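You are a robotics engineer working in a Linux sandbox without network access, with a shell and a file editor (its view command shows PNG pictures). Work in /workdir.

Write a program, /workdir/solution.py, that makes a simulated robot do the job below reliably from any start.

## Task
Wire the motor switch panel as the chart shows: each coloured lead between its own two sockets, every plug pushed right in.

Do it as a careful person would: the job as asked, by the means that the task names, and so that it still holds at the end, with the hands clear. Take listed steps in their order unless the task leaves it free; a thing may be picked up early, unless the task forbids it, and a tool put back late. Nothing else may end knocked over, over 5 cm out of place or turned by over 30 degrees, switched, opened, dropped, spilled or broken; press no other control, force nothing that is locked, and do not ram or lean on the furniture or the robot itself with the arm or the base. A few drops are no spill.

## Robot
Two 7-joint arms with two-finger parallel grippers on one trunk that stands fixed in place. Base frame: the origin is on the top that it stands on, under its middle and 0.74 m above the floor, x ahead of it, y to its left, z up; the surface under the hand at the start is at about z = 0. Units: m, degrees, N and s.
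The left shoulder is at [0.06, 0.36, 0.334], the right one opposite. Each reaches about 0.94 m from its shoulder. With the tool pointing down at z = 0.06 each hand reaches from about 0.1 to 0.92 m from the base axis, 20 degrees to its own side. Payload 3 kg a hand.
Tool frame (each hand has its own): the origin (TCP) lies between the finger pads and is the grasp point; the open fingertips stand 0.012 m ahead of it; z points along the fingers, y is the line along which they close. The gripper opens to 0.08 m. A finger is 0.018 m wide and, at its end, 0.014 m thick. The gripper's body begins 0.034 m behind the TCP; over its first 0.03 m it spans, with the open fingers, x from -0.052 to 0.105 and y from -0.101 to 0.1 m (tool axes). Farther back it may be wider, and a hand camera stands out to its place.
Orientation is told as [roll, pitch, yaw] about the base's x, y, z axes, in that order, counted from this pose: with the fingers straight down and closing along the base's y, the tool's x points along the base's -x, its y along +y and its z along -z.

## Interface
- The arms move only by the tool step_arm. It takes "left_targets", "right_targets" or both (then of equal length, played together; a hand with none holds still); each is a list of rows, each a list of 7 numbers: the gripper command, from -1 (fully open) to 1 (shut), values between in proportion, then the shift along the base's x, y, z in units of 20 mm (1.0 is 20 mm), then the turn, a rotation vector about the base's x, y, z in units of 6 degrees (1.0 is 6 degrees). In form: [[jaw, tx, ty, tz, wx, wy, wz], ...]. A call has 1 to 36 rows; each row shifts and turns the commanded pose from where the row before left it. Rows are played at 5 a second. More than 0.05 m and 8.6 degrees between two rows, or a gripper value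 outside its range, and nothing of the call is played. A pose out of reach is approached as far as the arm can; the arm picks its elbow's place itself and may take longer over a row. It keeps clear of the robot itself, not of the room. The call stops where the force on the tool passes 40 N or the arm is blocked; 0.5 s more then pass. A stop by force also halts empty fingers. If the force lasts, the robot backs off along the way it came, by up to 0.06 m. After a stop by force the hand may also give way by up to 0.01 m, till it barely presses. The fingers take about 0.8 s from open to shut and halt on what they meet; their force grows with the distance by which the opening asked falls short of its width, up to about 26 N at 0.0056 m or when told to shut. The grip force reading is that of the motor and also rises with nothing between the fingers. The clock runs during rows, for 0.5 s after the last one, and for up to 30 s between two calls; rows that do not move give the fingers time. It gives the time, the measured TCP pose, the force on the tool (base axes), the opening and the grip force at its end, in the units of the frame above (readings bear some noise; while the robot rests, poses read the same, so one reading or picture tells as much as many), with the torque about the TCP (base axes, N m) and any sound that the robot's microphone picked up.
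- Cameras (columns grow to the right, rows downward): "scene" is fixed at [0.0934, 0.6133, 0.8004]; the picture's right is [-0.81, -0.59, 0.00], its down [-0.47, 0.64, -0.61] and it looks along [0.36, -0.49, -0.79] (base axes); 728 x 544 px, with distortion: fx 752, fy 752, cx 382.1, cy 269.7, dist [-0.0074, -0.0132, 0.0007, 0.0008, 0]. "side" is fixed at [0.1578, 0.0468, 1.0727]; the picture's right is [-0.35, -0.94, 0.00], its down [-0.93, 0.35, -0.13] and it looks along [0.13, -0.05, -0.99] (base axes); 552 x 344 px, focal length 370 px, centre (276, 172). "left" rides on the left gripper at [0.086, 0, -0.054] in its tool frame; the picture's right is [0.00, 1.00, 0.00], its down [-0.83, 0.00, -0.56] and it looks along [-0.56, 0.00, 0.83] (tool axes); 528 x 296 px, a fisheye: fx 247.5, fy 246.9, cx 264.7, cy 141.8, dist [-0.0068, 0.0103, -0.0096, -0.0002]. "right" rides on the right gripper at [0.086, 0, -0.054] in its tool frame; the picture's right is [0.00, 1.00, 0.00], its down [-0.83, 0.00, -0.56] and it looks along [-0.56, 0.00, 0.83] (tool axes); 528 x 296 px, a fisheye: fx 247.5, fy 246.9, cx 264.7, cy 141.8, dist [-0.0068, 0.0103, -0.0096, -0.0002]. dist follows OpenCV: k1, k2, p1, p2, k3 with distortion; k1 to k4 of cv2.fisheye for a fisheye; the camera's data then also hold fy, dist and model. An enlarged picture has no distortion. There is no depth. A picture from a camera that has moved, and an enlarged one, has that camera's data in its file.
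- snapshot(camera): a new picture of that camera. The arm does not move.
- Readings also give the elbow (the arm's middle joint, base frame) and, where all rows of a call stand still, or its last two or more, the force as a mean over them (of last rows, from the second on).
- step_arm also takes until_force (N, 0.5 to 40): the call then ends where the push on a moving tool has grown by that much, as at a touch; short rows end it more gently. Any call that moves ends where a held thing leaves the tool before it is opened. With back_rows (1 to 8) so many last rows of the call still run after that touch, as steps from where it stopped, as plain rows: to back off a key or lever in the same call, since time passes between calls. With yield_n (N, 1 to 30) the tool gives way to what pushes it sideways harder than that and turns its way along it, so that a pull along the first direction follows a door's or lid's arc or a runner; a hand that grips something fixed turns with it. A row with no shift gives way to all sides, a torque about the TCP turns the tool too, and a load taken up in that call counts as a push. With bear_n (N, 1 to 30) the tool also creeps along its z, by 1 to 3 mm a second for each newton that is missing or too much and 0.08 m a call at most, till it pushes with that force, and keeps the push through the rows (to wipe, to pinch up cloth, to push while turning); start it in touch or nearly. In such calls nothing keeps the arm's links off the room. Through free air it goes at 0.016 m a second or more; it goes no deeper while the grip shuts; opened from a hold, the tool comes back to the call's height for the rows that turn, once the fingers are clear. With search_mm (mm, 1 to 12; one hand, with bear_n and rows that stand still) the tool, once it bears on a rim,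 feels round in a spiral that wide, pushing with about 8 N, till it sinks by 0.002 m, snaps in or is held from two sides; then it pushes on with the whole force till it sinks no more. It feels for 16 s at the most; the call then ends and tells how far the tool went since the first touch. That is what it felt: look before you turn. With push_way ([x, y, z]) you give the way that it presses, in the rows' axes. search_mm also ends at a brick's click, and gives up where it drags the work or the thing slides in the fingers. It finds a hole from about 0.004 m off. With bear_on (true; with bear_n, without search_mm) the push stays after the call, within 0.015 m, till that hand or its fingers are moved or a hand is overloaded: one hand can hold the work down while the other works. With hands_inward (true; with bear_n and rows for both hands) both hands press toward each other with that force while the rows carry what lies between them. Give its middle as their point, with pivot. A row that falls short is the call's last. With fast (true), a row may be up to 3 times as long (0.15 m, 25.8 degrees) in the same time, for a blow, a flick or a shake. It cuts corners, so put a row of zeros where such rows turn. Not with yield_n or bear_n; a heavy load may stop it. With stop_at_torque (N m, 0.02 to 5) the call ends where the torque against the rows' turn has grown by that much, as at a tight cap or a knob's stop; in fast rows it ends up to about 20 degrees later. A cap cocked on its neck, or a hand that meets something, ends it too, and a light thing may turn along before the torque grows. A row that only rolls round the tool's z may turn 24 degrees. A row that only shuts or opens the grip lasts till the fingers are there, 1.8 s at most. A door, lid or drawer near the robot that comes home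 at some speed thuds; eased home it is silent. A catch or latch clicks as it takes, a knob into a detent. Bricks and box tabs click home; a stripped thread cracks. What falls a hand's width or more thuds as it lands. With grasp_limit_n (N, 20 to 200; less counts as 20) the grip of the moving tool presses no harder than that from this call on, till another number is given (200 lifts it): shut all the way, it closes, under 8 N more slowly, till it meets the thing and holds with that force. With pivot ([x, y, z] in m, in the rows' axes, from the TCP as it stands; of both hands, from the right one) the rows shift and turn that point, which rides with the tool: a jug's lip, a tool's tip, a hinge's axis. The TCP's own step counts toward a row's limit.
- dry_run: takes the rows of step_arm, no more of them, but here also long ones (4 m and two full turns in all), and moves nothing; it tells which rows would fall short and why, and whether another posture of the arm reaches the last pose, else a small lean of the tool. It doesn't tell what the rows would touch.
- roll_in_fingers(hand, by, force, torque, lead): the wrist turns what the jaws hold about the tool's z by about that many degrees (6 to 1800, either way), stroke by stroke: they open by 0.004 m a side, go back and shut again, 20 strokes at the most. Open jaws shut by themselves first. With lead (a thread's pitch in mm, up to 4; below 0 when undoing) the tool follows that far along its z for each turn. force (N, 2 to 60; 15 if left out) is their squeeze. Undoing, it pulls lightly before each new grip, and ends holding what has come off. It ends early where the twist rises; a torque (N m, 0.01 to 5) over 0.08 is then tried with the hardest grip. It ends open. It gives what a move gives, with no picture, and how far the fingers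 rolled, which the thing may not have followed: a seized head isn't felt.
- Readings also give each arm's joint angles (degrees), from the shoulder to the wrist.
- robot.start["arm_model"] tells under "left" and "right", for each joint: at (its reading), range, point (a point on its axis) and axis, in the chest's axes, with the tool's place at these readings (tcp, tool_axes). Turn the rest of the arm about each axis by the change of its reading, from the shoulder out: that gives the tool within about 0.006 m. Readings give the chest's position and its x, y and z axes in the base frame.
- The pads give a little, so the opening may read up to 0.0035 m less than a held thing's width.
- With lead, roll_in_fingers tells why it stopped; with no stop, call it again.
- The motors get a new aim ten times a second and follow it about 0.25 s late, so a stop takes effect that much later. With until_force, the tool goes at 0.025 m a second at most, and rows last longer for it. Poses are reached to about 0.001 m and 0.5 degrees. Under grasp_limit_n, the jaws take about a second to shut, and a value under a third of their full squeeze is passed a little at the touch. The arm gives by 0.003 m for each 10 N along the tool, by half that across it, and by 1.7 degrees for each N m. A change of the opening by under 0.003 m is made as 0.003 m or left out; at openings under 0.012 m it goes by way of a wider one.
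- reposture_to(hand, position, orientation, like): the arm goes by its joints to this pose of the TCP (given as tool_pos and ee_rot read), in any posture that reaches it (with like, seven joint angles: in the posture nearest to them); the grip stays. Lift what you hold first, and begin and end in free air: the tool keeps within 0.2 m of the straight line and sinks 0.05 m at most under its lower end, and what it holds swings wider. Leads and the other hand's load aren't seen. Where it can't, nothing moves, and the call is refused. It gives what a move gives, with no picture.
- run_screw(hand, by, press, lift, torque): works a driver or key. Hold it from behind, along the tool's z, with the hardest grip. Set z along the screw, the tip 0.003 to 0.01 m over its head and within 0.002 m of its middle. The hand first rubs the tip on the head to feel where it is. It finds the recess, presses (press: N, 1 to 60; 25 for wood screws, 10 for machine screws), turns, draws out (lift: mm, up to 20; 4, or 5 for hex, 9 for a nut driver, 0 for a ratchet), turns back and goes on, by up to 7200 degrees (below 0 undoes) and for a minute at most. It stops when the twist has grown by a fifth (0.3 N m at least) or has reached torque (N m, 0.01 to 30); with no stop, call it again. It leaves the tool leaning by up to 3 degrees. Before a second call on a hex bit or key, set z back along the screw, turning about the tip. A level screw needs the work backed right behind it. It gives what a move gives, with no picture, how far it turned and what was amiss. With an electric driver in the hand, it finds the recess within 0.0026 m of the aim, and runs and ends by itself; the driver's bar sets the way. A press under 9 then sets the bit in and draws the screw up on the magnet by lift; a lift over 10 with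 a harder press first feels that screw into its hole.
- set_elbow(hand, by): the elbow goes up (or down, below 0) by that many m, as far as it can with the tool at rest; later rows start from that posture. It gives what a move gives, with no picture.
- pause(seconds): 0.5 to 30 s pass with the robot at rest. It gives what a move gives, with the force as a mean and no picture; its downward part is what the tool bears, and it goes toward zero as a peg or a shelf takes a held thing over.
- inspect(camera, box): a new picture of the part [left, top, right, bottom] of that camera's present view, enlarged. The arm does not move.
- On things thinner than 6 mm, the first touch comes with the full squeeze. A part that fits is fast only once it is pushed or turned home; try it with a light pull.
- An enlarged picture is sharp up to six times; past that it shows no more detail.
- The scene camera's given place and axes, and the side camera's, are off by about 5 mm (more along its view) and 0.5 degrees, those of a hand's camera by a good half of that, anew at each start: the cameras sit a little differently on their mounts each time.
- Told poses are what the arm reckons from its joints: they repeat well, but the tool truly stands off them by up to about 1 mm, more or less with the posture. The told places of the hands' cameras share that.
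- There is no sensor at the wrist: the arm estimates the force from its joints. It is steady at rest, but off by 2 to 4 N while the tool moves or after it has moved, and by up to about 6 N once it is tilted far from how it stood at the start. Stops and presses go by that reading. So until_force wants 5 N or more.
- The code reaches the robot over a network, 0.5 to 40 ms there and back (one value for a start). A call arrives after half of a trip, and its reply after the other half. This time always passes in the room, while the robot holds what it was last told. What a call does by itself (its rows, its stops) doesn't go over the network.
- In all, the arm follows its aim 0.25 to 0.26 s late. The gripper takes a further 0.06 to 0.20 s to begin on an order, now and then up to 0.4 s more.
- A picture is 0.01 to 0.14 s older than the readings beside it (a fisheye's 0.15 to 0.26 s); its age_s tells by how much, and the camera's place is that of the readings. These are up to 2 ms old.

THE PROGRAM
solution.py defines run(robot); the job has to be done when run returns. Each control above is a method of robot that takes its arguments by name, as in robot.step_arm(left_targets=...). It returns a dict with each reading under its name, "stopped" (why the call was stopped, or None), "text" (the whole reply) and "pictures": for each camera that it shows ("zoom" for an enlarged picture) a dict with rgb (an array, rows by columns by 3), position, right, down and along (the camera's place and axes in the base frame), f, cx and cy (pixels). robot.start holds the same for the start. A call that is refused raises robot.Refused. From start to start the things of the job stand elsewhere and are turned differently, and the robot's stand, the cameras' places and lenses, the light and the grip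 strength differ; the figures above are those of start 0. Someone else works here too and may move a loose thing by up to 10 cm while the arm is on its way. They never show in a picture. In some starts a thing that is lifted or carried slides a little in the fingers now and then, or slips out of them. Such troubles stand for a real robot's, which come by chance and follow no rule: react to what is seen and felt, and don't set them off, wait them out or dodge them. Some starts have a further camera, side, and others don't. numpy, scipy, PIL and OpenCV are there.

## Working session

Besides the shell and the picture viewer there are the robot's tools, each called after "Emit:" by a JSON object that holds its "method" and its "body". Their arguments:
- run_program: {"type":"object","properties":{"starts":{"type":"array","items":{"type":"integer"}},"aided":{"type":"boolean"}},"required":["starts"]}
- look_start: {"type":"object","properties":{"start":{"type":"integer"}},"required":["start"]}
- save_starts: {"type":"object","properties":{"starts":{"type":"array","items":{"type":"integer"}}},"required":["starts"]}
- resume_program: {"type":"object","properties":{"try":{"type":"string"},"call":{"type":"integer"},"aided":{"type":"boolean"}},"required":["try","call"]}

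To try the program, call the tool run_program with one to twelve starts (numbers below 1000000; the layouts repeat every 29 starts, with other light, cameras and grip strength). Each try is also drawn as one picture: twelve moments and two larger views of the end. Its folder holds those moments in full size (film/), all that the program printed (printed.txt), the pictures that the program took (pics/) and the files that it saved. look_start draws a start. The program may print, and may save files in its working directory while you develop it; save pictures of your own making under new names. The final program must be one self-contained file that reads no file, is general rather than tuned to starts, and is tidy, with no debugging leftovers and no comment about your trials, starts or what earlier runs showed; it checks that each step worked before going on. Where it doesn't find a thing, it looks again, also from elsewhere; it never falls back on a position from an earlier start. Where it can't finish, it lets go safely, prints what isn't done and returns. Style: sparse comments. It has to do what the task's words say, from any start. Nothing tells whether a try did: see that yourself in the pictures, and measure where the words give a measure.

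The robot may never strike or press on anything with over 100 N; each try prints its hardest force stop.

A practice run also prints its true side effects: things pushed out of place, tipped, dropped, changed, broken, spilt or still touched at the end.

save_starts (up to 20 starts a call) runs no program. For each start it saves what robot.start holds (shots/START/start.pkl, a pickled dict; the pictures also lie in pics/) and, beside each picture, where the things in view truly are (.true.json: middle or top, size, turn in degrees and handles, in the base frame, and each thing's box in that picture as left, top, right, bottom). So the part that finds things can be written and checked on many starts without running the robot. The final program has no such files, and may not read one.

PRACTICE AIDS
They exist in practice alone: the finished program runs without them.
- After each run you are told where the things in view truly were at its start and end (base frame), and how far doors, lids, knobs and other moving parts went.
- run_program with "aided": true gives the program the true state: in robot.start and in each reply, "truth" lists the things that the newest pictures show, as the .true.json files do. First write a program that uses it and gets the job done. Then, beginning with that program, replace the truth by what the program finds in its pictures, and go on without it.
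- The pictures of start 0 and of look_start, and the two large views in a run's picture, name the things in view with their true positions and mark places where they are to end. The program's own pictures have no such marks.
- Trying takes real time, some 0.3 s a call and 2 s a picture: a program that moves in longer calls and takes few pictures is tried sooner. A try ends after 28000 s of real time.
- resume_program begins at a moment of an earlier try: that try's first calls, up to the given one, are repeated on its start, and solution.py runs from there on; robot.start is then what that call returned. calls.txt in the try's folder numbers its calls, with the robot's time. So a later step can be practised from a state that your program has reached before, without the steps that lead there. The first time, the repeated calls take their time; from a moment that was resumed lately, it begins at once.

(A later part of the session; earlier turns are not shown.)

```bash
cd /workdir; for s in 0 4 19 27; do cat runs/019_start$s/out.txt | sed "s/^/$s /"; done | sort -k3,4 -s | sed 's/laid ([^)]*)//; s/  */ /g' | awk '{k=$3" "$4; if(k!=p) printf "\n%s:",k; p=k; $1=$2=$3=$4=$5=""; printf "%s;",$0}' | sed 's/  */ /g; s/( /(/g; s/, /,/g; s/,6 y/ y/g; s/ t90//g; s/ end /->/g'
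```

```text
S1 none: (-26,17,86 y 157 t 9)->(-51,93 y 29); (-75,16,91 y 145 t 4)->(-23,46 y -4); (19,3,95 y 137 t25)->(-35,82 y 15); (-14,101,124 y 132 t30)->(-43,37 y -6); (-72,59,111 y 142 t15)->(-40,28 y -13); (-14,78,113 y 132 t26)->(-46,41 y -0); (-0,13,101 y 112 t13)->(-25,19 y -11 t87); (-41,-21 y -4)->(-18,44 y -4); (-41,-21 y -4)->(-18,44 y -4); (-87,55,17 y 104 t52)->(-34,103 y 30); (-106,78,9 y 169 t74)->(-96,92 y 64); (-103,80,9 y 168 t74)->(-93,93 y 63);
S1 smooth: (-3,57,99 y 132 t23)->(-48,83 y 25); (-41,35,88 y 139 t 9)->(-31,54 y 4); (-32,38,73 y 138 t 8)->(-9,50 y -12); (-47,39,101 y 145 t10)->(-43,55 y 5); (-40,28,98 y 140 t 9)->(-42,44 y -3); (-48,31,96 y 141 t 7)->(-43,31 y -12); (-43,32,95 y 116 t 7)->(-26,57 y 10); (-41,-21 y -4)->(-18,44 y -4); (-41,-21 y -4)->(-18,44 y -4); (-109,78,9 y 171 t74)->(-14,114 y 32); (-103,78,9 y 172 t74)->(-96,94 y 64); (-102,78,9 y 172 t74)->(-95,92 y 63);
S2 none: (-77,48,98 y 142 t11)->(-25,49 y 2); (19,-21,91 y 149 t23)->(-121,134 y 72); (6,5,79 y 142 t17)->(-22,92 y 13); (-49,-7,102 y 153 t 7)->(-47,63 y 10); (-50,13,101 y 143 t 5)->(-41,43 y -3); (-22,56,104 y 135 t18)->(-43,49 y -5); (-19,102,121 y 108 t18)->(-26,14 y -17); (-41,-21 y -4)->(-18,44 y -4); (-41,-21 y -4)->(-18,44 y -4); (-158,34,9 y 176 t74)->(-144,85 y 89); (-104,78,9 y 170 t74)->(-94,93 y 62); (-102,79,9 y 168 t74)->(-93,93 y 62);
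S2 smooth: (-39,37,88 y 139 t10)->(-27,49 y 1); (-47,35,87 y 140 t 8)->(-30,55 y 4); (-20,28,71 y 138 t 8)->(-3,47 y -13); (-46,37,101 y 145 t10)->(-44,55 y 4); (-20,22,96 y 143 t12)->(-49,94 y 19); (-44,31,96 y 141 t 8)->(-42,43 y -3); (-40,-12,91 y 118 t18)->(-18,44 y -4); (-41,-21 y -4)->(-18,44 y -4); (-41,-21 y -4)->(-18,44 y -4); (-172,29,9 y 178 t74)->(-108,95 y 70); (-103,81,9 y 167 t74)->(-96,92 y 64); (-103,78,9 y 169 t74)->(-95,93 y 64);
S3 none: (-25,-21,91 y 148 t13)->(-49,92 y 28); (-66,32,90 y 142 t 6)->(-25,47 y -3); (-33,60,83 y 137 t14)->(-8,34 y -21); (-80,29,105 y 153 t 7)->(-40,42 y -5); (-20,35,100 y 143 t14)->(-64,79 y 22); (-5,5,97 y 144 t16)->(-44,59 y 3); (-31,-28,101 y 113 t21)->(-35,98 y 34); (-41,-21 y -4)->(-18,44 y -4); (-41,-21 y -4)->(-18,44 y -4); (-137,79,9 y 168 t74)->(-115,96 y 74); (-104,78,9 y 170 t74)->(-93,93 y 63); (-102,79,9 y 168 t74)->(-91,94 y 62);
S3 smooth: (-56,16,88 y 143 t 3)->(-33,64 y 11); (-42,37,89 y 138 t 9)->(-32,57 y 7); (-22,42,70 y 137 t 9)->(1,53 y -13); (-19,43,101 y 144 t16)->(-47,68 y 9); (-46,33,99 y 140 t 8)->(-48,44 y -2); (-42,35,93 y 141 t 9)->(-39,44 y -7); (-41,-21 y -4)->(-18,44 y -4); (-41,-21 y -4)->(-18,44 y -4); (-41,-21 y -4)->(-18,44 y -4); (-110,82,9 y 167 t74)->(-99,94 y 66); (-103,79,9 y 169 t74)->(-92,93 y 61); (-103,79,9 y 170 t74)->(-92,94 y 62);
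V6 none: (-69,56,103 y 147 t13)->(-26,49 y 6); (8,-7,92 y 140 t21)->(-94,126 y 57); (-13,-16,88 y 145 t15)->(-39,84 y 18); (-68,60,111 y 144 t14)->(-39,35 y -6); (-11,65,109 y 135 t23)->(-51,53 y 7); (-67,48,104 y 141 t11)->(-40,27 y -13); (-67,22,106 y 128 t15)->(-27,68 y 20); (-41,-21 y -4)->(-18,44 y -4); (-41,-21 y -4)->(-18,44 y -4); (-68,59,102 y 149 t13)->(-25,48 y 4); (-107,78,9 y 171 t74)->(-99,92 y 66); (-102,78,9 y 171 t74)->(-95,93 y 63);
V6 smooth: (-49,42,93 y 139 t10)->(-31,48 y 6); (-40,34,88 y 139 t 9)->(-34,56 y 7); (-20,32,73 y 138 t 9)->(-10,48 y -12); (-51,33,101 y 146 t 8)->(-46,53 y 5); (-43,36,100 y 139 t10)->(-44,44 y -0); (-44,28,96 y 141 t 7)->(-50,42 y -1); (-37,33,95 y 114 t 6)->(-28,56 y 10); (-41,-21 y -4)->(-18,44 y -4); (-41,-21 y -4)->(-18,44 y -4); (-116,79,9 y 172 t74)->(-105,94 y 68); (-102,78,9 y 169 t74)->(-93,93 y 62); (-101,79,9 y 169 t74)->(-93,93 y 62);
```

```bash
cd /workdir; ls; wc -l src/*.py; cat dev/build.sh; cat dev/shim.py; cat src/a_head.py
```

```text
dev
pics
runs
shots
solution.py
src
src_015
start0
tmp
  103 src/a_head.py
   30 src/b_calib.py
   87 src/c_panel.py
   45 src/d_chart.py
  148 src/e_leads.py
  137 src/f_survey.py
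  146 src/g_arms.py
  240 src/h_plan.py
  336 src/i_job.py
 1272 total
#!/bin/bash
cd /workdir; cat src/*.py dev/shim.py $@ > solution.py; python3 -c "import ast;ast.parse(open('solution.py').read())" && wc -l solution.py


# ---- dev shim
import pickle as _pk, time as _tm, traceback as _tb
_LOG=[]
def NOTE(_t,**k): _LOG.append(("note",_t,k))
class _Proxy:
    def __init__(s,r): s._r=r; s.start=r.start; s.Refused=r.Refused; s.n=0; s.t=0
    def __getattr__(s,name):
        f=getattr(s._r,name)
        def g(**k):
            r=f(**k); s.n+=1; d=dict(r); d['n']=s.n
            if 'pictures' in d:
                d['pictures']={c:{**{a:b for a,b in p.items() if a!='rgb'},'jpg':cv2.imencode('.jpg',p['rgb'],[cv2.IMWRITE_JPEG_QUALITY,97])[1]} for c,p in d['pictures'].items()}
            _LOG.append((name,k,d)); return r
        return g
_run=run
_init=Job.__init__
def _keep(s,r): _init(s,r); globals()['_JOB']=s
Job.__init__=_keep
def run(robot):
    try: _run(_Proxy(robot))
    except Exception: print(_tb.format_exc()[-1500:])
    j=_JOB; _LOG.append(('job',0,dict(mount=j.arms.mount,panel=j.panel and (*j.panel.origin[:2],j.panel.yaw),table=j.table,filled=j.planner and j.planner.filled,wiring=j.planner and j.planner.wiring)))
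    _pk.dump(_LOG,open('log.pkl','wb'))
"""Wires the motor switch panel: reads the chart, then plugs in one lead after another."""
from collections import Counter, namedtuple
from itertools import combinations, product

import cv2
import numpy as np
from scipy import ndimage
from scipy.spatial.transform import Rotation

SIDES = {"left": 1, "right": -1}
HANDS = tuple(SIDES)
COLOURS = ("red", "blue", "white", "yellow", "black", "green")
UP = np.array([0.0, 0.0, 1.0])

# Sockets from left to right, measured along the panel from its middle.
SOCKETS = np.array([261, 223, 159, 121, 57, 19, -45, -83, -121, -159, -223, -261]) / 1000
SOCKET_Z, RING = 0.050, 0.0075
PANEL_HALF = 0.315
PANEL_DEPTH = 0.11

# A plug along its axis, from its middle: pin tip, barrel front and rear, end of the cone.
TIP, FRONT, REAR, TAIL = 0.026, 0.010, -0.018, -0.026
BARREL = 0.006
LEG_GAP = 0.066

OPENING = 0.020
GRIP_AT, GRIP_Z = -0.009, 0.0132
CARRY_Z = 0.335
SHOULDER = np.array([0.06, 0.36, 0.334])
STIFFNESS = 2100
EASY_POSTURE = [0, -20, 0, 145, 0, 75, 0]
STANDOFF = 0.010
HELD_BOX = [200, 206, 328, 286]


class Trouble(Exception):
    """A step did not work out; the job goes on from a fresh look."""


def other(hand):
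    return HANDS[1 - HANDS.index(hand)]


def unit(angle):
    return np.array([np.cos(angle), np.sin(angle), 0.0])


def wrap(angle):
    return (angle + np.pi) % (2 * np.pi) - np.pi


def attitude(yaw=0.0, pitch=0.0, roll=0.0):
    """Tool axes as columns. A pitch below zero points the fingers forward."""
    return Rotation.from_euler("xyz", [roll, pitch, yaw]).as_matrix() @ np.diag([-1.0, 1.0, -1.0])


def lattice(*axes):
    return np.stack(np.meshgrid(*axes, indexing="ij"), -1)


def search(score, centre, span, steps, rounds=3):
    """Coarse-to-fine grid search for the best score; returns the parameters and that score."""
    centre, span, steps = np.array(centre, float), np.array(span, float), np.array(steps)
    for _ in range(rounds):
        grid = lattice(*[np.linspace(c - s, c + s, n) for c, s, n in zip(centre, span, steps)])
        grid = grid.reshape(-1, len(centre))
        values = np.concatenate([score(grid[i:i + 2000]) for i in range(0, len(grid), 2000)])
        centre = grid[values.argmax()]
        span = 2 * span / np.maximum(steps - 1, 1)
        steps = np.minimum(steps, 7)
    return centre, values.max()


class View:
    """A picture with its camera."""

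    def __init__(self, picture, shift=0.0, turn=(0.0, 0.0, 0.0)):
        self.rgb = picture["rgb"].astype(np.float32)
        self.origin = np.array(picture["position"], float) + shift
        self.axes = Rotation.from_rotvec(turn).apply([picture["right"], picture["down"], picture["along"]])
        self.focal = np.array([picture["f"], picture.get("fy", picture["f"])], float)
        self.centre = np.array([picture["cx"], picture["cy"]], float)
        self.fisheye = picture["dist"] if picture.get("model") == "fisheye" else None

    def project(self, points):
        q = ((points - self.origin) @ self.axes.T).astype(np.float32)
        if self.fisheye is None:
            scale = 1 / np.maximum(q[..., 2], 1e-4)
        else:
            radius = np.hypot(q[..., 0], q[..., 1]) + 1e-9
            angle = np.minimum(np.arctan2(radius, q[..., 2]), 1.3)
            scale = angle * (1 + angle ** 2 * np.polyval(self.fisheye[::-1], angle ** 2)) / radius
        return q[..., :2] * scale[..., None] * self.focal + self.centre

    def sample(self, image, points, outside=0.0):
        """Values of an image of this view at points in space."""
        uv = self.project(points).astype(np.float32)
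        flat = uv.reshape(-1, 2)
        padded = np.resize(flat, (len(flat) // 1000 + 1, 1000, 2))
        values = cv2.remap(image, padded, None, cv2.INTER_LINEAR, borderValue=(outside,) * 4)
        return values.reshape(-1, *image.shape[2:])[:len(flat)].reshape(*uv.shape[:-1], *image.shape[2:])
```

```bash
cd /workdir; cat src/g_arms.py src/h_plan.py
```

```text
def stretch(hand, poses):
    """Distances from the shoulder to the wrist."""
    yaw, pitch = poses[..., 3], poses[..., 4]
    tool = -np.stack([np.sin(pitch) * np.cos(yaw), np.sin(pitch) * np.sin(yaw), np.cos(pitch)], -1)
    arm = poses[..., :3] - 0.207 * tool - SHOULDER * [1, SIDES[hand], 1]
    return np.hypot((arm * tool).sum(-1), np.linalg.norm(np.cross(arm, tool), axis=-1) - 0.088)


def strain(hand, path):
    """Zero in the middle of the arm's reach, 3 at its limits, infinite past them."""
    poses = np.linspace(path[:-1], path[1:], 5)
    spans = stretch(hand, poses)
    excess = max(0.0, (0.28 - spans.min()) / 0.055, (spans.max() - 0.65) / 0.05)
    twist = np.maximum(0.42 - spans, 0) * (3 + 14 * np.maximum(np.abs(poses[..., 3]) - 0.5, 0))
    return 2 * excess ** 2 + twist.max() if excess < 1.25 else np.inf


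def eased(hand, pose):
    """The pose, leant just enough to be well within the arm's reach."""
    leant = pose + np.outer(np.outer(np.arange(0, 0.41, 0.05), [1, -1]), [0, 0, 0, 0, 1])
    leant = leant[np.abs(leant[:, 4]) <= max(0.36, abs(pose[4]))]
    return leant[np.argmin(np.maximum(np.abs(stretch(hand, leant) - 0.47), 0.22))]


class Arms:
    """Moves the hands through poses (x, y, z, yaw, pitch) and takes their pictures."""

    def __init__(self, robot):
        self.robot, self.state, self.sounds = robot, robot.start, set()
        self.opening = dict.fromkeys(HANDS, 0.08)
        self.mount = dict.fromkeys(HANDS, np.zeros((2, 3)))
        self.aim, self.aim_axes = dict.fromkeys(HANDS, np.zeros(5)), {}
        for hand in HANDS:
            self.take_up(hand)

    def frame(self, hand):
        roll, pitch, yaw = np.radians(self.state[hand + "_ee_rot"])
        return np.array(self.state[hand + "_tool_pos"]), attitude(yaw, pitch, roll)

    def width(self, hand):
        return self.state[hand + "_gripper_width"]

    def force(self, hand):
        return np.array(self.state[hand + "_force"])

    def lag(self, hand):
        """From where the hand is to where it is aimed."""
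        return self.aim[hand][:3] - self.frame(hand)[0]

    def shifted(self, hand, shift):
        return self.aim[hand] + np.r_[shift, 0, 0]

    def take_up(self, hand):
        """Makes the measured pose the one that the next rows start from."""
        position, self.aim_axes[hand] = self.frame(hand)
        _, pitch, yaw = np.radians(self.state[hand + "_ee_rot"])
        self.aim[hand] = np.r_[position, self.aim[hand][3] + wrap(yaw - self.aim[hand][3]), pitch]

    def rows(self, paths, step, turn, settle=0, smooth=1):
        """Rows for step_arm. smooth spreads each change of speed over that many rows."""
        tracks = {}
        for hand, path in paths.items():
            poses, jaw = [self.aim[hand]], 1 - self.opening[hand] / 0.04
            for goal in path:
                change = goal - poses[-1]
                count = int(max(np.linalg.norm(change[:3]) / step, np.linalg.norm(change[3:]) / turn)) + 1
                poses += list(np.linspace(poses[-1], goal, count + 1)[1:])
            poses = np.pad(poses, ((smooth - 1, smooth - 1), (0, 0)), "edge")
            poses = np.lib.stride_tricks.sliding_window_view(poses, smooth, 0).mean(-1)
            axes = [self.aim_axes[hand]] + [attitude(*pose[3:]) for pose in poses[1:]]
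            spins = [Rotation.from_matrix(b @ a.T).as_rotvec(degrees=True) for a, b in zip(axes, axes[1:])]
            tracks[hand] = [np.r_[jaw, shift[:3] / 0.02, spin / 6].tolist()
                            for shift, spin in zip(np.diff(poses, axis=0), spins)], [jaw] + [0.0] * 6
        length = max(len(track) for track, _ in tracks.values()) + settle
        return {hand + "_targets": track + [rest] * (length - len(track)) for hand, (track, rest) in tracks.items()}

    def can_reach(self, paths):
        try:
            return "every row is in reach" in self.robot.dry_run(**self.rows(paths, 0.2, 1.0))["text"]
        except self.robot.Refused:
            return False

    def order(self, control, **arguments):
        """Calls a control that moves the arms; returns why it was refused or cut short, or None."""
        try:
            self.state = control(**arguments)
        except self.robot.Refused as refusal:
            return str(refusal)
        self.sounds.update(sound for sound in ("snap", "pop") if sound in str(self.state.get("heard")))
        return self.state["stopped"] or ("out of reach" if "out of reach" in self.state["text"] else None)

    def play(self, paths, step=0.045, settle=0, smooth=1, **options):
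        """Returns why the motion was stopped, or None."""
        rows = self.rows(paths, step, 0.11, settle, smooth)
        for first in range(0, max(map(len, rows.values())), 36):
            part = {key: track[first:first + 36] for key, track in rows.items()}
            stopped = self.order(self.robot.step_arm, **part, **options)
            if stopped:
                for hand in paths:
                    self.take_up(hand)
                return stopped
        for hand, path in paths.items():
            if len(path):
                self.aim[hand], self.aim_axes[hand] = path[-1], attitude(*path[-1][3:])
        return None

    def move(self, paths, **options):
        """A motion that is to meet nothing on its way."""
        stopped = self.play(paths, **options)
        astray = {hand: path[-1:] for hand, path in paths.items()
                  if np.linalg.norm(self.lag(hand)) > 0.004 and np.linalg.norm(self.force(hand)) < 9}
        for hand in astray:
            self.take_up(hand)
        if astray:
            stopped = self.play(astray, settle=2)
        if stopped:
            raise Trouble(f"a motion was stopped: {stopped}")
        if max(np.linalg.norm(self.lag(hand)) for hand in paths) > 0.008:
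            raise Trouble("a hand fell short")

    def is_twisted(self, hand):
        joints = self.state[hand + "_joint angles"]
        return max(abs(joints[2]), abs(joints[4])) > 45

    def reposture(self, hand, pose):
        """Goes to the pose in an easy posture; only in free air."""
        self.order(self.robot.reposture_to, hand=hand, position=pose[:3].tolist(),
                   orientation=np.degrees([0, pose[4], wrap(pose[3])]).tolist(), like=EASY_POSTURE)
        self.aim[hand] = pose
        self.take_up(hand)

    def grip(self, hand, opening):
        self.opening[hand] = opening
        self.play({hand: []}, settle=1)

    def view(self, hand, box=None):
        if box is None:
            picture = self.robot.snapshot(camera=hand)["pictures"][hand]
        else:
            picture = self.robot.inspect(camera=hand, box=box)["pictures"]["zoom"]
        return View(picture, *self.mount[hand] @ self.frame(hand)[1].T)

    def fingers(self, hand):
        return finger_solids(*self.frame(hand), self.width(hand))


# kind tells what is gripped: a loose "plug", the "cable", or a plug that is "seated" in the socket source.
Hold = namedtuple("Hold", "kind pose side source")
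# A place in the panel's frame for what is gripped: before a socket, or on the table if socket is None.
Goal = namedtuple("Goal", "cost u v socket")
Move = namedtuple("Move", "hand colour hold goals grasp goal socket")

# The hand's pitch, how far it grips behind the usual place, and the cost of doing so.
STANCES = ((0.0, 0.0, 0.0), (-0.13, 0.0, 0.4), (-0.25, 0.0, 0.8), (0.2, 0.0, 1.5), (-0.25, 0.003, 1.8),
           (-0.32, 0.003, 3.0), (-0.3, 0.009, 2.0), (-0.42, 0.009, 3.0))


def grasp_pose(plug, pitch, back=0.0):
    rise = GRIP_Z - BARREL + 0.007 * abs(pitch)
    return np.r_[plug[:3] + (GRIP_AT - back + rise * np.tan(pitch)) * unit(plug[3]) + rise * UP, plug[3], pitch]


def opening_for(skew):
    return OPENING - 2 * BARREL + (2 * BARREL + 0.018 * abs(np.sin(skew))) / np.cos(skew)


def look_pose(hand, grasp):
    return eased(hand, np.r_[grasp[:2] - 0.01 * unit(grasp[3])[:2], 0.105, grasp[3], 0.0])


def aside(hand):
    return np.array([0.32, SIDES[hand] * 0.64, CARRY_Z, 0.0, 0.0])


class Planner:
    """Decides which lead to take next, by what, with which hand, and where to."""

    def __init__(self, panel, wiring):
        self.panel, self.wiring = panel, wiring
        self.filled = {}
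        self.tries = Counter()
        self.misses = []

    def free_sockets(self, colour):
        return [socket for socket in self.wiring[colour] if socket not in self.filled]

    def span(self, colour):
        return SOCKETS[self.wiring[colour]][::-1]

    def is_long(self, colour):
        return np.ptp(self.span(colour)) > 0.2

    def lane_cost(self, colour, v):
        """How much a plug laid down at v would come to lie on other leads that are already wired."""
        gaps = [1.0]
        for socket, wired in self.filled.items():
            low, high = (SOCKETS[socket],) * 2 if self.is_long(wired) else self.span(wired)
            gaps += [max(low - v, v - high)] * (wired != colour)
        return np.clip((0.06 - min(gaps)) / 0.035, 0, 1)

    def blockers(self, survey, colour):
        """Loose leads where this one is to be laid, or on top of it."""
        low, high = self.span(colour)
        zone = survey.zone((-0.17, 0), (low - 0.035, high + 0.035))
        if not self.is_long(colour):
            lanes = [v + side * LEG_GAP for v in (low, high) for side in (-1, 1)]
            lane = min(lanes, key=lambda v: self.lane_cost(colour, v) + 0.2 * (not low < v < high))
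            zone |= survey.zone((-0.2, 0), (min(low, lane) - 0.025, max(high, lane) + 0.025))
        loose = [c for c in COLOURS if c != colour and len(self.free_sockets(c)) == 2 and self.tries[c, "park"] < 4]
        return [c for c in loose if (survey.lead(c) & zone).sum() > 12 or survey.cover(c, colour) > 1.0]

    def agenda(self, survey):
        """Leads that could be taken now, the best first, and whether each only has to be put out of the way."""
        todo = sorted((c for c in COLOURS if self.free_sockets(c)),
                      key=lambda c: (not self.is_long(c), np.abs(self.span(c)).max()))
        ready = [c for c in todo if len(self.free_sockets(c)) == 1]
        for i, colour in enumerate(todo):
            low, high = self.span(colour)
            waits = any(self.is_long(c) or (self.span(c)[0] < high and self.span(c)[1] > low) for c in todo[:i])
            if colour not in ready and not waits and not self.blockers(survey, colour):
                ready.append(colour)
        blockers = self.blockers(survey, todo[0])
        order = sorted(blockers, key=lambda b: sum(survey.cover(c, b) for c in blockers if c != b))
        return [(c, False) for c in ready] + [(c, True) for c in order] + [(c, False) for c in todo if c not in ready]

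    def hand_is_clear(self, pose):
        """Whether the gripper's body stays off the table, the panel and the plugs in it."""
        u, v, z = self.panel.local(pose[:3] + HAND_BODY @ attitude(*pose[3:]).T).T
        height = np.where((u > -0.003) & (u < PANEL_DEPTH) & (np.abs(v) < 0.3), 0.085, 0.016)
        height[(u > 0.025) & (u < PANEL_DEPTH) & (v > 0.015) & (v < 0.18)] = 0.099
        height[(u > 0.025) & (u < PANEL_DEPTH) & (v > -0.3) & (v < -0.19)] = 0.132
        for socket in self.filled:
            height[(u > -0.031) & (u < -0.003) & (np.abs(v - SOCKETS[socket]) < 0.01)] = 0.057
        return bool((z > height).all())

    def fingers_are_clear(self, pose, opening):
        """Whether the fingertips come down past the panel's board and the stiff ends of the leads in it."""
        beside = opening / 2 + np.arange(-0.002, 0.018, 0.003)
        tips = lattice([-0.01, 0, 0.01], np.r_[beside, -beside], [0.012]).reshape(-1, 3)
        u, v, z = self.panel.local(pose[:3] + tips @ attitude(*pose[3:]).T).T
        board = (u > -0.014) & (np.abs(v) < PANEL_HALF + 0.003) & (z < 0.016)
        leads = (u > -0.055) & (np.abs(v[:, None] - SOCKETS[list(self.filled)]) < 0.003).any(1)
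        return not ((board | leads) & (u < PANEL_DEPTH)).any()

    def crowding(self, survey, colour, kind, pose):
        """Cost of the other things that lie where the fingers are to come down."""
        spots = lattice(GRIP_AT + np.linspace(-0.011, 0.011, 12), np.arange(-0.025, 0.026, 0.002)).reshape(-1, 2)
        points = pose[:3] + spots @ [unit(pose[3]), unit(pose[3] + np.pi / 2)]
        beside = np.abs(spots[:, 1]) > (0.012 if kind == "plug" else 0.008)
        ink = [survey.at(survey.ink[c] * survey.lead(c), points) * (c != colour or beside) for c in COLOURS]
        return np.max(ink, 0).sum() / 4

    def clear_grasp(self, plug, pitch, back):
        """A grasp with room for the hand, or None. Near the panel the hand stays squarer to it than the plug."""
        skew = wrap(plug[3] - self.panel.yaw)
        for slack in np.sign(skew) * np.arange(0, min(abs(skew) + 0.25, 0.85), 0.1):
            pose = grasp_pose(plug, pitch, back) - [0, 0, 0, slack, 0]
            if self.fingers_are_clear(pose, opening_for(slack)) and self.hand_is_clear(pose):
                return pose
        return None

    def carry_legs(self, move, grasp):
        """Stretches from the grasp to the goal. A loose lead is lifted clear, touches down with its
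        far plug and is drawn backwards, so that this plug comes to lie flat beside the held one."""
        def at(u, v, z):
            return eased(move.hand, self.panel.pose(u, v, z, grasp[4]))

        def above(z):
            back = np.clip(u0 + 0.05, 0, 0.03) * (abs(v0) < PANEL_HALF + 0.1) * min(z / 0.1, 1)
            return eased(move.hand, np.r_[grasp[:2] - back * self.panel.inward[:2], max(z, grasp[2]), grasp[3:]])

        (u0, v0, _), (u1, v1, _) = self.panel.local(np.array([grasp[:3], move.goal[:3]]))
        last = [move.goal + [0, 0, 0.02 * (move.socket is None), 0, 0]]
        if self.is_long(move.colour) or (move.hold.kind == "plug" and len(self.free_sockets(move.colour)) == 1):
            us = np.linspace(min(u0, -0.065), min(u1, -0.065), 4)
            return [[above(0.05)] + [at(u, v, 0.085) for u, v in zip(us, np.linspace(v0, v1, 4))] + last]
        land, lane = u1 + 0.05, v1 + 0.02 * move.hold.side
        lift = [above(0.06), above(0.13), above(0.2), at(max(u0, -0.07), v0, CARRY_Z)]
        transfer = [at(-0.03, v0, CARRY_Z)] * int(u0 > -0.03) + [at(-0.03, lane, CARRY_Z), at(land, lane, CARRY_Z)]
        return [lift + transfer,
                [at(land, lane, 0.26), at(land - 0.053, lane, 0.19), at(land - 0.079, (lane + v1) / 2, 0.125),
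                 at(land - 0.105, v1, 0.06)] + last]

    def route(self, move):
        look = look_pose(move.hand, move.grasp)
        return [look, move.grasp, *sum(self.carry_legs(move, move.grasp), []), move.goal]

    def seated_hold(self, socket, depth=TIP - FRONT):
        return Hold("seated", self.panel.pose(depth - TIP, SOCKETS[socket], SOCKET_Z), 0, socket)

    def holds(self, survey, colour):
        """Places to take a lead by, each with its cost."""
        free = self.free_sockets(colour)
        found = [(0, Hold("plug", pose, 0, None)) for pose in survey.plugs(colour, len(free))]
        if len(free) == 2 or self.is_long(colour):
            found += [(9, Hold("cable", pose, 0, None)) for pose in survey.cable_spots(colour)]
        else:
            found += [(14, self.seated_hold(socket)) for socket in self.wiring[colour] if socket in self.filled]
        lead, holds = self.panel.place(survey.grid[survey.lead(colour)]), []
        for cost, (kind, pose, _, source) in found:
            side = 1 if np.clip((lead - pose[:3]) @ unit(pose[3] + np.pi / 2), -0.04, 0.04).sum() > 0 else -1
            cost += 4 * sum(np.linalg.norm(pose[:3] - miss) < 0.015 for miss in self.misses)
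            cost += 0 if kind == "seated" else self.crowding(survey, colour, kind, pose)
            cost += 2 * self.tries[colour, kind] * (kind == "cable")
            holds.append((cost, Hold(kind, np.r_[pose[:3], wrap(pose[3]), 0], side, source)))
        return sorted(holds, key=lambda item: item[0])[:5]

    def parking_goals(self, survey, colour, hold):
        """Free places beside the panel for a whole lead."""
        v0 = self.panel.local(hold.pose[:3])[1]
        free = np.maximum(survey.bare, ndimage.binary_dilation(survey.lead(colour), iterations=3))
        goals = []
        for hand, sign in SIDES.items():
            later = min(strain(hand, [self.panel.pose(-0.045, v, SOCKET_Z)] * 2) for v in self.span(colour))
            later += min(strain(hand, [self.panel.pose(-0.045, max(self.span(colour), key=abs), SOCKET_Z)] * 2), 5)
            spots = []
            for u, v in product((-0.1, -0.04, 0.02, 0.08), sign * np.arange(0.38, 0.66, 0.03)):
                vs = (v - hold.side * 0.045, v + hold.side * 0.1)
                if 0.36 < np.abs(vs).min() and np.abs(vs).max() < survey.VS[-1]:
                    litter = 1 - free[survey.zone((u - 0.18, u + 0.04), vs)].mean()
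                    goal = Goal(300 * litter + abs(v - v0) + 2 * abs(u + 0.04) + min(later, 6), u, v, None)
                    spots.append((goal.cost + strain(hand, [self.panel.pose(u - 0.03, v, 0.06)] * 2), goal))
            goals += [goal for _, goal in sorted(spots, key=lambda spot: spot[0])[:3] if goal.cost < 15]
        return goals

    def resting_goals(self, survey, colour, hold):
        """Places on the table. The long lead, and a lead with one plug in, are only drawn back from the panel."""
        u0, v0, _ = self.panel.local(hold.pose[:3])
        seated = [SOCKETS[socket] for socket in self.wiring[colour] if socket in self.filled]
        if self.is_long(colour):
            return [Goal(0, min(u0 - 0.04, -0.13) if u0 > -0.17 else -0.11, v0, None)]
        if hold.kind == "seated" or not seated:
            return self.parking_goals(survey, colour, hold)
        goals = [Goal(self.crowding(survey, colour, "plug", self.panel.pose(u, v, BARREL)) / 2
                      + 15 * abs(v - v0) + 2 * self.lane_cost(colour, v), u, v, None)
                 for u, v in product((-0.072, -0.09), seated[0] + np.array([-0.07, -0.05, 0.05, 0.07]))]
        return sorted(goals, key=lambda goal: goal.cost)[:3]

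    def socket_goals(self, colour, hold):
        v0 = self.panel.local(hold.pose[:3])[1]
        sockets = [s for s in self.wiring[colour] if s not in self.filled or s == hold.source]
        goals = []
        for socket in sockets:
            crossed = hold.side * (SOCKETS[sockets].mean() - SOCKETS[socket]) < 0
            if len(sockets) == 1:
                cost = 0
            elif self.is_long(colour):
                cost = 20 * crossed + 25 * abs(SOCKETS[socket] - v0) * (abs(SOCKETS[socket] - v0) < 0.2)
            else:
                cost = 1.5 * crossed + 12 * self.lane_cost(colour, SOCKETS[socket] + hold.side * LEG_GAP)
            cost += 3 * self.tries[socket, "seated"]
            goals.append(Goal(cost, -TIP - STANDOFF, SOCKETS[socket], socket))
        return goals

    def ways(self, colour, hold, goals, hands=HANDS):
        """Moves from this hold to one of the goals that leave room for the hand, each with its cost."""
        for pitch, back, extra in STANCES:
            grasp = self.clear_grasp(hold.pose, pitch, back)
            if grasp is None:
                continue
            extra += 5 * abs(grasp[3] - hold.pose[3])
            extra += not self.hand_is_clear(grasp + np.r_[0.004 * self.panel.inward, 0, 0])
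            grasp[3] = wrap(grasp[3])
            for cost, u, v, socket in goals:
                if socket is None:
                    goal = end = grasp_pose(self.panel.pose(u, v, BARREL + 0.001), pitch, back)
                else:
                    goal = grasp_pose(self.panel.pose(u, v, SOCKET_Z - 0.008 + 0.022 * pitch), pitch, back)
                    end = grasp_pose(self.panel.pose(0.005 - FRONT, v, SOCKET_Z), pitch, back)
                if (socket is not None and back > 0.005) or not self.hand_is_clear(end):
                    continue
                for hand, turns in product(hands, {0, -int(np.sign(grasp[3])) * int(abs(grasp[3]) > 1.5)}):
                    move = Move(hand, colour, hold, goals, grasp + [0, 0, 0, 2 * np.pi * turns, 0], goal, socket)
                    effort = strain(hand, self.route(move) + [end]) + abs(turns)
                    effort += max(0.0, -SIDES[hand] * grasp[1], -SIDES[hand] * goal[1])
                    yield cost + extra + effort, move

    def moves(self, survey, colour, park):
        """Ways to get on with this lead, each with its cost."""
        for base, hold in self.holds(survey, colour):
            goals = [] if park or hold.kind == "cable" else self.socket_goals(colour, hold)
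            detour = 0 if park else 5 + 4 * self.tries[colour, "park"]
            goals += [goal._replace(cost=goal.cost + detour) for goal in self.resting_goals(survey, colour, hold)]
            yield from ((base + cost, move) for cost, move in self.ways(colour, hold, goals))
```

```bash
cd /workdir; cat src/i_job.py
```

```text
class Job:
    def __init__(self, robot):
        self.arms = Arms(robot)
        self.panel, self.planner = None, None
        self.table, self.proud = {}, {}
        self.carrying = None

    def calibrate(self):
        arms, best = self.arms, dict.fromkeys(HANDS, (0.0,))
        for x, pitch in ((0.37, 0.25), (0.40, 0.55), (0.34, 0.0)):
            arms.play({hand: [np.array([x, side * 0.24, 0.27, 0, pitch])] for hand, side in SIDES.items()}, settle=2)
            for hand in HANDS:
                view = arms.view(hand)
                *error, quality = mount_error(view, *arms.frame(hand))
                best[hand] = max(best[hand], (quality, error), key=lambda item: item[0])
                self.table[hand] = table_colour(view)
            if min(item[0] for item in best.values()) > 0.5:
                arms.mount = {hand: np.array(best[hand][1]) for hand in HANDS}
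                return
        raise Trouble("the hand cameras could not be calibrated")

    def locate_panel(self):
        views = []
        for x, y in ((0.35, 0.0), (0.35, 0.14), (0.35, -0.14), (0.42, 0.0)):
            self.arms.play({hand: [eased(hand, np.array([x, y + side * 0.19, 0.17, 0, -0.14]))]
                            for hand, side in SIDES.items()}, settle=2)
            views += [self.arms.view(hand) for hand in HANDS]
            self.panel = find_panel(views)
            if self.panel:
                return
        raise Trouble("the panel's sockets were not found")

    def locate_chart(self):
        self.arms.opening = dict.fromkeys(HANDS, OPENING)
        for hand, u, v, z in (("right", -0.02, -0.06, 0.27), ("left", -0.02, 0.08, 0.27), ("right", 0.0, -0.2, 0.3),
                              ("left", 0.0, 0.2, 0.3), ("right", -0.08, 0.0, 0.32)):
            self.arms.play({hand: [self.panel.pose(u, v, z, -0.55)], other(hand): [aside(other(hand))]}, settle=2)
            wiring = read_chart(self.arms.view(hand), self.panel)
            if wiring:
                self.planner = Planner(self.panel, wiring)
                return
        raise Trouble("the chart could not be read")

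    def look(self, hands, solids):
        hidden = solids + [solid for hand in hands for solid in self.arms.fingers(hand)]
        return Survey(self.panel, [self.arms.view(hand) for hand in hands], hidden)

    def unwind(self, hand):
        """Gets an arm that is stuck at the end of its joints up into free air and into an easy posture."""
        arms = self.arms
        for pitch in (0.3, 0.0, -0.3):
            u, v, z = self.panel.local(arms.aim[hand][:3])
            if z < 0.27:
                arms.play({hand: [np.r_[self.panel.place([min(u, -0.07), v, 0.3]), arms.aim[hand][3], pitch]]})
        if arms.aim[hand][2] > 0.17 and arms.is_twisted(hand):
            arms.reposture(hand, np.array([0.36, SIDES[hand] * 0.3, 0.35, 0.0, 0.0]))

    def rise_to(self, poses):
        """Takes both hands straight up out of the leads, then to these poses."""
        arms, paths = self.arms, {}
        for hand, pose in poses.items():
            heights = [z for z in (0.09, 0.15) if z > arms.aim[hand][2] + 0.01]
            paths[hand] = [eased(hand, arms.shifted(hand, (z - arms.aim[hand][2]) * UP)) for z in heights] + [pose]
        try:
            arms.move(paths, settle=2)
        except Trouble:
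            for hand in HANDS:
                self.unwind(hand)
            arms.move({hand: [pose] for hand, pose in poses.items()}, settle=2)

    def survey(self, attempt):
        """Looks down on the whole table with both hands; later attempts stand elsewhere."""
        du, spread, z = ((0, 0.25, 0.30), (0.07, 0.36, 0.30), (-0.02, 0.17, 0.34))[attempt % 3]
        u = max(-0.07, 0.35 - self.panel.origin[0]) + du
        self.rise_to({hand: self.panel.pose(u, side * spread, z, 0.42) for hand, side in SIDES.items()})
        survey = self.look(HANDS, fixed_solids(self.panel, self.planner.filled))
        for hand in filter(self.arms.is_twisted, HANDS):
            self.arms.reposture(hand, self.arms.aim[hand])
        return survey

    def audit(self):
        """Sees from close above which plugs are in their sockets, and which of them stand proud."""
        arms, panel, planner = self.arms, self.panel, self.planner
        self.rise_to({hand: panel.pose(0.03, side * 0.17, 0.2, 0.42) for hand, side in SIDES.items()})
        survey, self.proud = self.look(HANDS, []), {}
        for hand, view, maps in zip(HANDS, survey.views, survey.maps):
            depths = {}
            for colour, socket in ((c, s) for c in COLOURS for s in planner.wiring[c] if SIDES[hand] * SOCKETS[s] > 0):
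                plug, score = find_seated_plug(view, maps[colour], panel, SOCKETS[socket])
                planner.filled.pop(socket, None)
                if score > 0.4:
                    planner.filled[socket] = colour
                    corner = np.clip(view.project(plug[:3]) - [48, 30], 0, np.array(view.rgb.shape[1::-1]) - [96, 72])
                    zoom = arms.view(hand, np.r_[corner, corner + [96, 72]].astype(int).tolist())
                    depths[socket] = panel.local(fit_seated_plug(zoom, plug)[:3])[0] + TIP
                NOTE('seat', socket=socket, score=score, rough=plug, depth=depths.get(socket))
            self.proud.update(shortfalls(depths))
        arms.sounds.clear()

    def first_in_reach(self, options):
        """The cheapest of these moves that the arms can do, or None."""
        for cost, move in sorted((item for item in options if item[0] < np.inf), key=lambda item: item[0])[:40]:
            if self.arms.can_reach({move.hand: self.planner.route(move), other(move.hand): [aside(other(move.hand))]}):
                NOTE('plan', colour=move.colour, park=move.socket is None, hand=move.hand, plug=move.hold.pose, grasp=move.grasp, goal=move.goal, socket=move.socket, kind=move.hold.kind, side=move.hold.side, cost=cost)
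                return move
        return None

    def choose(self, survey, attempt):
        """The next move. Other leads get their turn once attempts keep failing."""
        for colour, park in self.planner.agenda(survey)[:1 + attempt // 2]:
            move = self.first_in_reach(self.planner.moves(survey, colour, park))
            if move:
                return move
        raise Trouble("no lead is in sight and in reach")

    def approach(self, move):
        above = look_pose(move.hand, move.grasp)
        self.arms.move({move.hand: [eased(move.hand, above + [0, 0, 0.08, 0, 0]), above],
                        other(move.hand): [aside(other(move.hand))]}, settle=2)

    def look_closer(self, move):
        """The move again, planned from right above what is to be gripped."""
        near, known = self.look([move.hand], fixed_solids(self.panel, self.planner.filled)), move.hold.pose
        poses = near.plugs(move.colour, 3) if move.hold.kind == "plug" else near.cable_spots(move.colour)
        poses = [p for p in poses if np.linalg.norm(p[:2] - known[:2]) < 0.02 and abs(wrap(p[3] - known[3])) < 0.6]
        if not poses:
            raise Trouble(f"the {move.colour} lead is no longer where it was")
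        hold = move.hold._replace(pose=min(poses, key=lambda p: np.linalg.norm(p[:2] - known[:2])))
        ways = self.planner.ways(move.colour, hold, move.goals, [move.hand])
        better = self.first_in_reach(way for way in ways if abs(way[1].grasp[3] - move.grasp[3]) < 2)
        if not better:
            raise Trouble(f"there is no room for the hand at the {move.colour} lead")
        return better

    def pick(self, move):
        """Takes hold of the lead; returns the plug's middle and direction in tool axes."""
        arms, hand, grasp = self.arms, move.hand, move.grasp
        arms.opening[hand] = opening_for(wrap(grasp[3] - move.hold.pose[3]))
        arms.move({hand: [eased(hand, grasp + [0, 0, 0.07, 0, 0]), eased(hand, grasp + [0, 0, 0.048, 0, 0])]}, step=0.025)
        exact = grasp + np.r_[arms.lag(hand), 0, 0]
        arms.play({hand: [exact + [0, 0, 0.015, 0, 0], exact]}, step=0.005, until_force=10)
        if arms.frame(hand)[0][2] > grasp[2] + 0.003:
            raise Trouble(f"the fingers met something beside the {move.colour} lead")
        arms.grip(hand, 0.0)
        self.check_grip(move)
        position, axes = arms.frame(hand)
        return [1, 0, 1] * (np.array([move.hold.pose[:3] - position, unit(grasp[3])]) @ axes)

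    def check_grip(self, move):
        low, high = (0.0015, 0.008) if move.hold.kind == "cable" else (0.009, 0.013)
        if not low < self.arms.width(move.hand) < high:
            raise Trouble(f"the {move.colour} lead is not between the pads")

    def push(self, hand, distance, **options):
        """Aims the hand that far toward the panel from where it is; the arm's give turns the excess into force."""
        shift = (distance - self.arms.lag(hand) @ self.panel.inward) * self.panel.inward
        self.arms.play({hand: [self.arms.shifted(hand, shift)]}, step=0.004, **options)

    def line_up(self, move, held):
        """Measures plug and ring in one picture and brings the pin before the hole; returns its tip in tool axes."""
        arms, panel, hand = self.arms, self.panel, move.hand
        view = arms.view(hand, HELD_BOX)
        position, axes = arms.frame(hand)
        direction = axes @ held[1]
        plug, quality = fit_held_plug(view, np.r_[position + axes @ held[0], np.arctan2(direction[1], direction[0]),
                                                  np.arcsin(direction[2])])
        ring, clarity = fit_ring(view, goldness(view, self.table[hand]), panel, SOCKETS[move.socket])
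        NOTE('fit', hand=hand, colour=move.colour, socket=move.socket, plug=plug, quality=quality, ring=ring, clarity=clarity, held=held, frame=(position, axes))
        tip = (plug[:3] + TIP * plug_axis(plug) - position) @ axes

        def pose(depth, pitch):
            return np.r_[ring + depth * panel.inward - attitude(panel.yaw, pitch) @ tip, panel.yaw, pitch]

        level = arms.aim[hand][4] + plug[4]
        pitches = [p for p in level + np.linspace(-0.06, 0.06, 9) if self.planner.hand_is_clear(pose(TIP - FRONT, p))]
        if quality < 0.2 or clarity < 0.08 or not pitches:
            raise Trouble(f"the {move.colour} plug cannot be lined up with its socket")
        arms.move({hand: [pose(-0.004, min(pitches, key=lambda p: abs(p - level)))]}, step=0.01, settle=1)
        position, axes = arms.frame(hand)
        error = ring - position - axes @ tip
        error -= (error @ panel.inward) * panel.inward
        if np.linalg.norm(error) > 0.0004:
            arms.move({hand: [arms.shifted(hand, error)]})
        return tip

    def push_home(self, hand, tip):
        """Pushes the pin in, feeling for the hole if need be; returns whether the plug snapped home."""
        arms = self.arms

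        def depth():
            position, axes = arms.frame(hand)
            return self.panel.local(position + axes @ tip)[0]

        arms.sounds.discard("snap")
        self.push(hand, 0.011 - depth(), settle=1, until_force=13)
        NOTE('enter', depth=depth())
        if depth() < 0.005:
            arms.play({hand: []}, settle=5, bear_n=14, search_mm=5, push_way=self.panel.inward.tolist())
            NOTE('search', depth=depth())
        for force in (21, 29, 38):
            if depth() > 0.005 and "snap" not in arms.sounds:
                self.push(hand, max(TIP - FRONT - depth(), 0) + force / STIFFNESS, settle=1, until_force=36)
                NOTE('push', depth=depth(), snapped="snap" in arms.sounds)
        home = "snap" in arms.sounds
        self.push(hand, -0.0005 if home else -0.008 - depth())
        return home

    def insert(self, move, held):
        for _ in range(2):
            self.check_grip(move)
            if self.push_home(move.hand, self.line_up(move, held)):
                self.planner.filled[move.socket] = move.colour
                return
            self.arms.move({move.hand: [move.goal]}, step=0.01, settle=2)
        raise Trouble(f"the {move.colour} plug did not go home")

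    def let_go(self, hand):
        self.carrying = None
        self.arms.grip(hand, max(self.arms.opening[hand], OPENING))
        self.arms.play({hand: [self.arms.shifted(hand, 0.035 * UP)]}, step=0.018)

    def carry_out(self, move):
        arms, planner, hand = self.arms, self.planner, move.hand
        planner.misses.append(move.hold.pose[:3])
        self.approach(move)
        if move.hold.kind != "seated":
            move = self.look_closer(move)
        held = self.pick(move)
        self.carrying = hand
        planner.tries[move.colour, move.hold.kind] += 1
        planner.tries[move.colour, "park"] += move.socket is None
        if move.hold.kind == "seated":
            planner.tries[move.hold.source, "seated"] += 1
            del planner.filled[move.hold.source]
            self.push(hand, -0.035)
            self.check_grip(move)
            arms.sounds.clear()
        *lift, last = planner.carry_legs(move, arms.aim[hand])
        for leg in lift:
            # The still rows let the hanging lead come to rest.
            arms.move({hand: leg}, step=0.04, settle=9)
            self.check_grip(move)
        arms.move({hand: last}, step=0.025, settle=0 if move.socket is None else 2)
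        if move.socket is None:
            self.check_grip(move)
            arms.play({hand: [move.goal]}, step=0.005, until_force=6)
        else:
            self.insert(move, held)
        self.let_go(hand)
        planner.misses.pop()

    def press_again(self, socket):
        """Grips a plug that stands proud and pushes it the rest of the way."""
        planner, gap = self.planner, self.proud[socket]
        planner.tries[socket, "press"] += 1
        hold = planner.seated_hold(socket, TIP - FRONT - gap)
        move = self.first_in_reach(planner.ways(planner.filled[socket], hold, [Goal(0, -TIP, SOCKETS[socket], socket)]))
        if not move:
            raise Trouble(f"the {planner.filled[socket]} plug that stands proud is out of reach")
        self.approach(move)
        self.pick(move)
        self.push(move.hand, gap + 26 / STIFFNESS, settle=2, until_force=36)
        self.push(move.hand, -0.0005)
        self.let_go(move.hand)

    def recover(self):
        """Sets down whatever is carried, in front of the panel, and opens the hands."""
        arms, hand = self.arms, self.carrying
        if hand and arms.width(hand) > 0.0015:
            u, v, z = self.panel.local(arms.aim[hand][:3])
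            for spot in product((min(u, -0.11), -0.075), (v, v - 0.06, v + 0.06, 0.0)):
                path = [eased(hand, self.panel.pose(*at, arms.aim[hand][4]))
                        for at in ((spot[0], v, z), (*spot, max(z, 0.085)), (*spot, 0.05))]
                if arms.can_reach({hand: path}):
                    arms.play({hand: path}, step=0.025)
                    arms.play({hand: [arms.shifted(hand, -0.032 * UP)]}, step=0.005, until_force=6)
                    break
        for hand in HANDS:
            if arms.opening[hand] == 0:
                self.let_go(hand)

    def is_wired(self):
        return len(self.planner.filled) == len(SOCKETS)

    def advance(self, failures):
        """Does the next step; returns whether there is nothing left to do."""
        if self.is_wired() or failures % 3 == 2 or "pop" in self.arms.sounds:
            self.audit()
            for socket in self.proud:
                if self.planner.tries[socket, "press"] < 3:
                    self.press_again(socket)
                    return False
            if self.is_wired():
                return True
        self.carry_out(self.choose(self.survey(failures), failures))
        return False

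    def work(self):
        self.calibrate()
        self.locate_panel()
        self.locate_chart()
        failures = 0
        for _ in range(90):
            try:
                if self.advance(failures):
                    return
                failures = 0
            except Trouble as trouble:
                print("Trying again:", trouble)
                NOTE('trouble', text=str(trouble))
                self.recover()
                failures += 1
                if failures > 11:
                    break
        raise Trouble("too many attempts failed")

    def withdraw(self):
        for hand in HANDS:
            self.arms.play({hand: [self.arms.shifted(hand, max(0.3 - self.arms.aim[hand][2], 0) * UP)]})

    def left_undone(self):
        if self.planner is None:
            return ["no lead is wired"]
        return ([f"the {colour} lead is not wired" for colour in COLOURS if self.planner.free_sockets(colour)]
                + [f"a {self.planner.filled.get(socket)} plug may not be right in" for socket in self.proud])


def run(robot):
    job = Job(robot)
    try:
        job.work()
    except Trouble as trouble:
        print("Giving up:", trouble)
    job.withdraw()
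    undone = job.left_undone()
    print("Not done: " + "; ".join(undone) if undone else "All six leads are wired and every plug is right in.")
```

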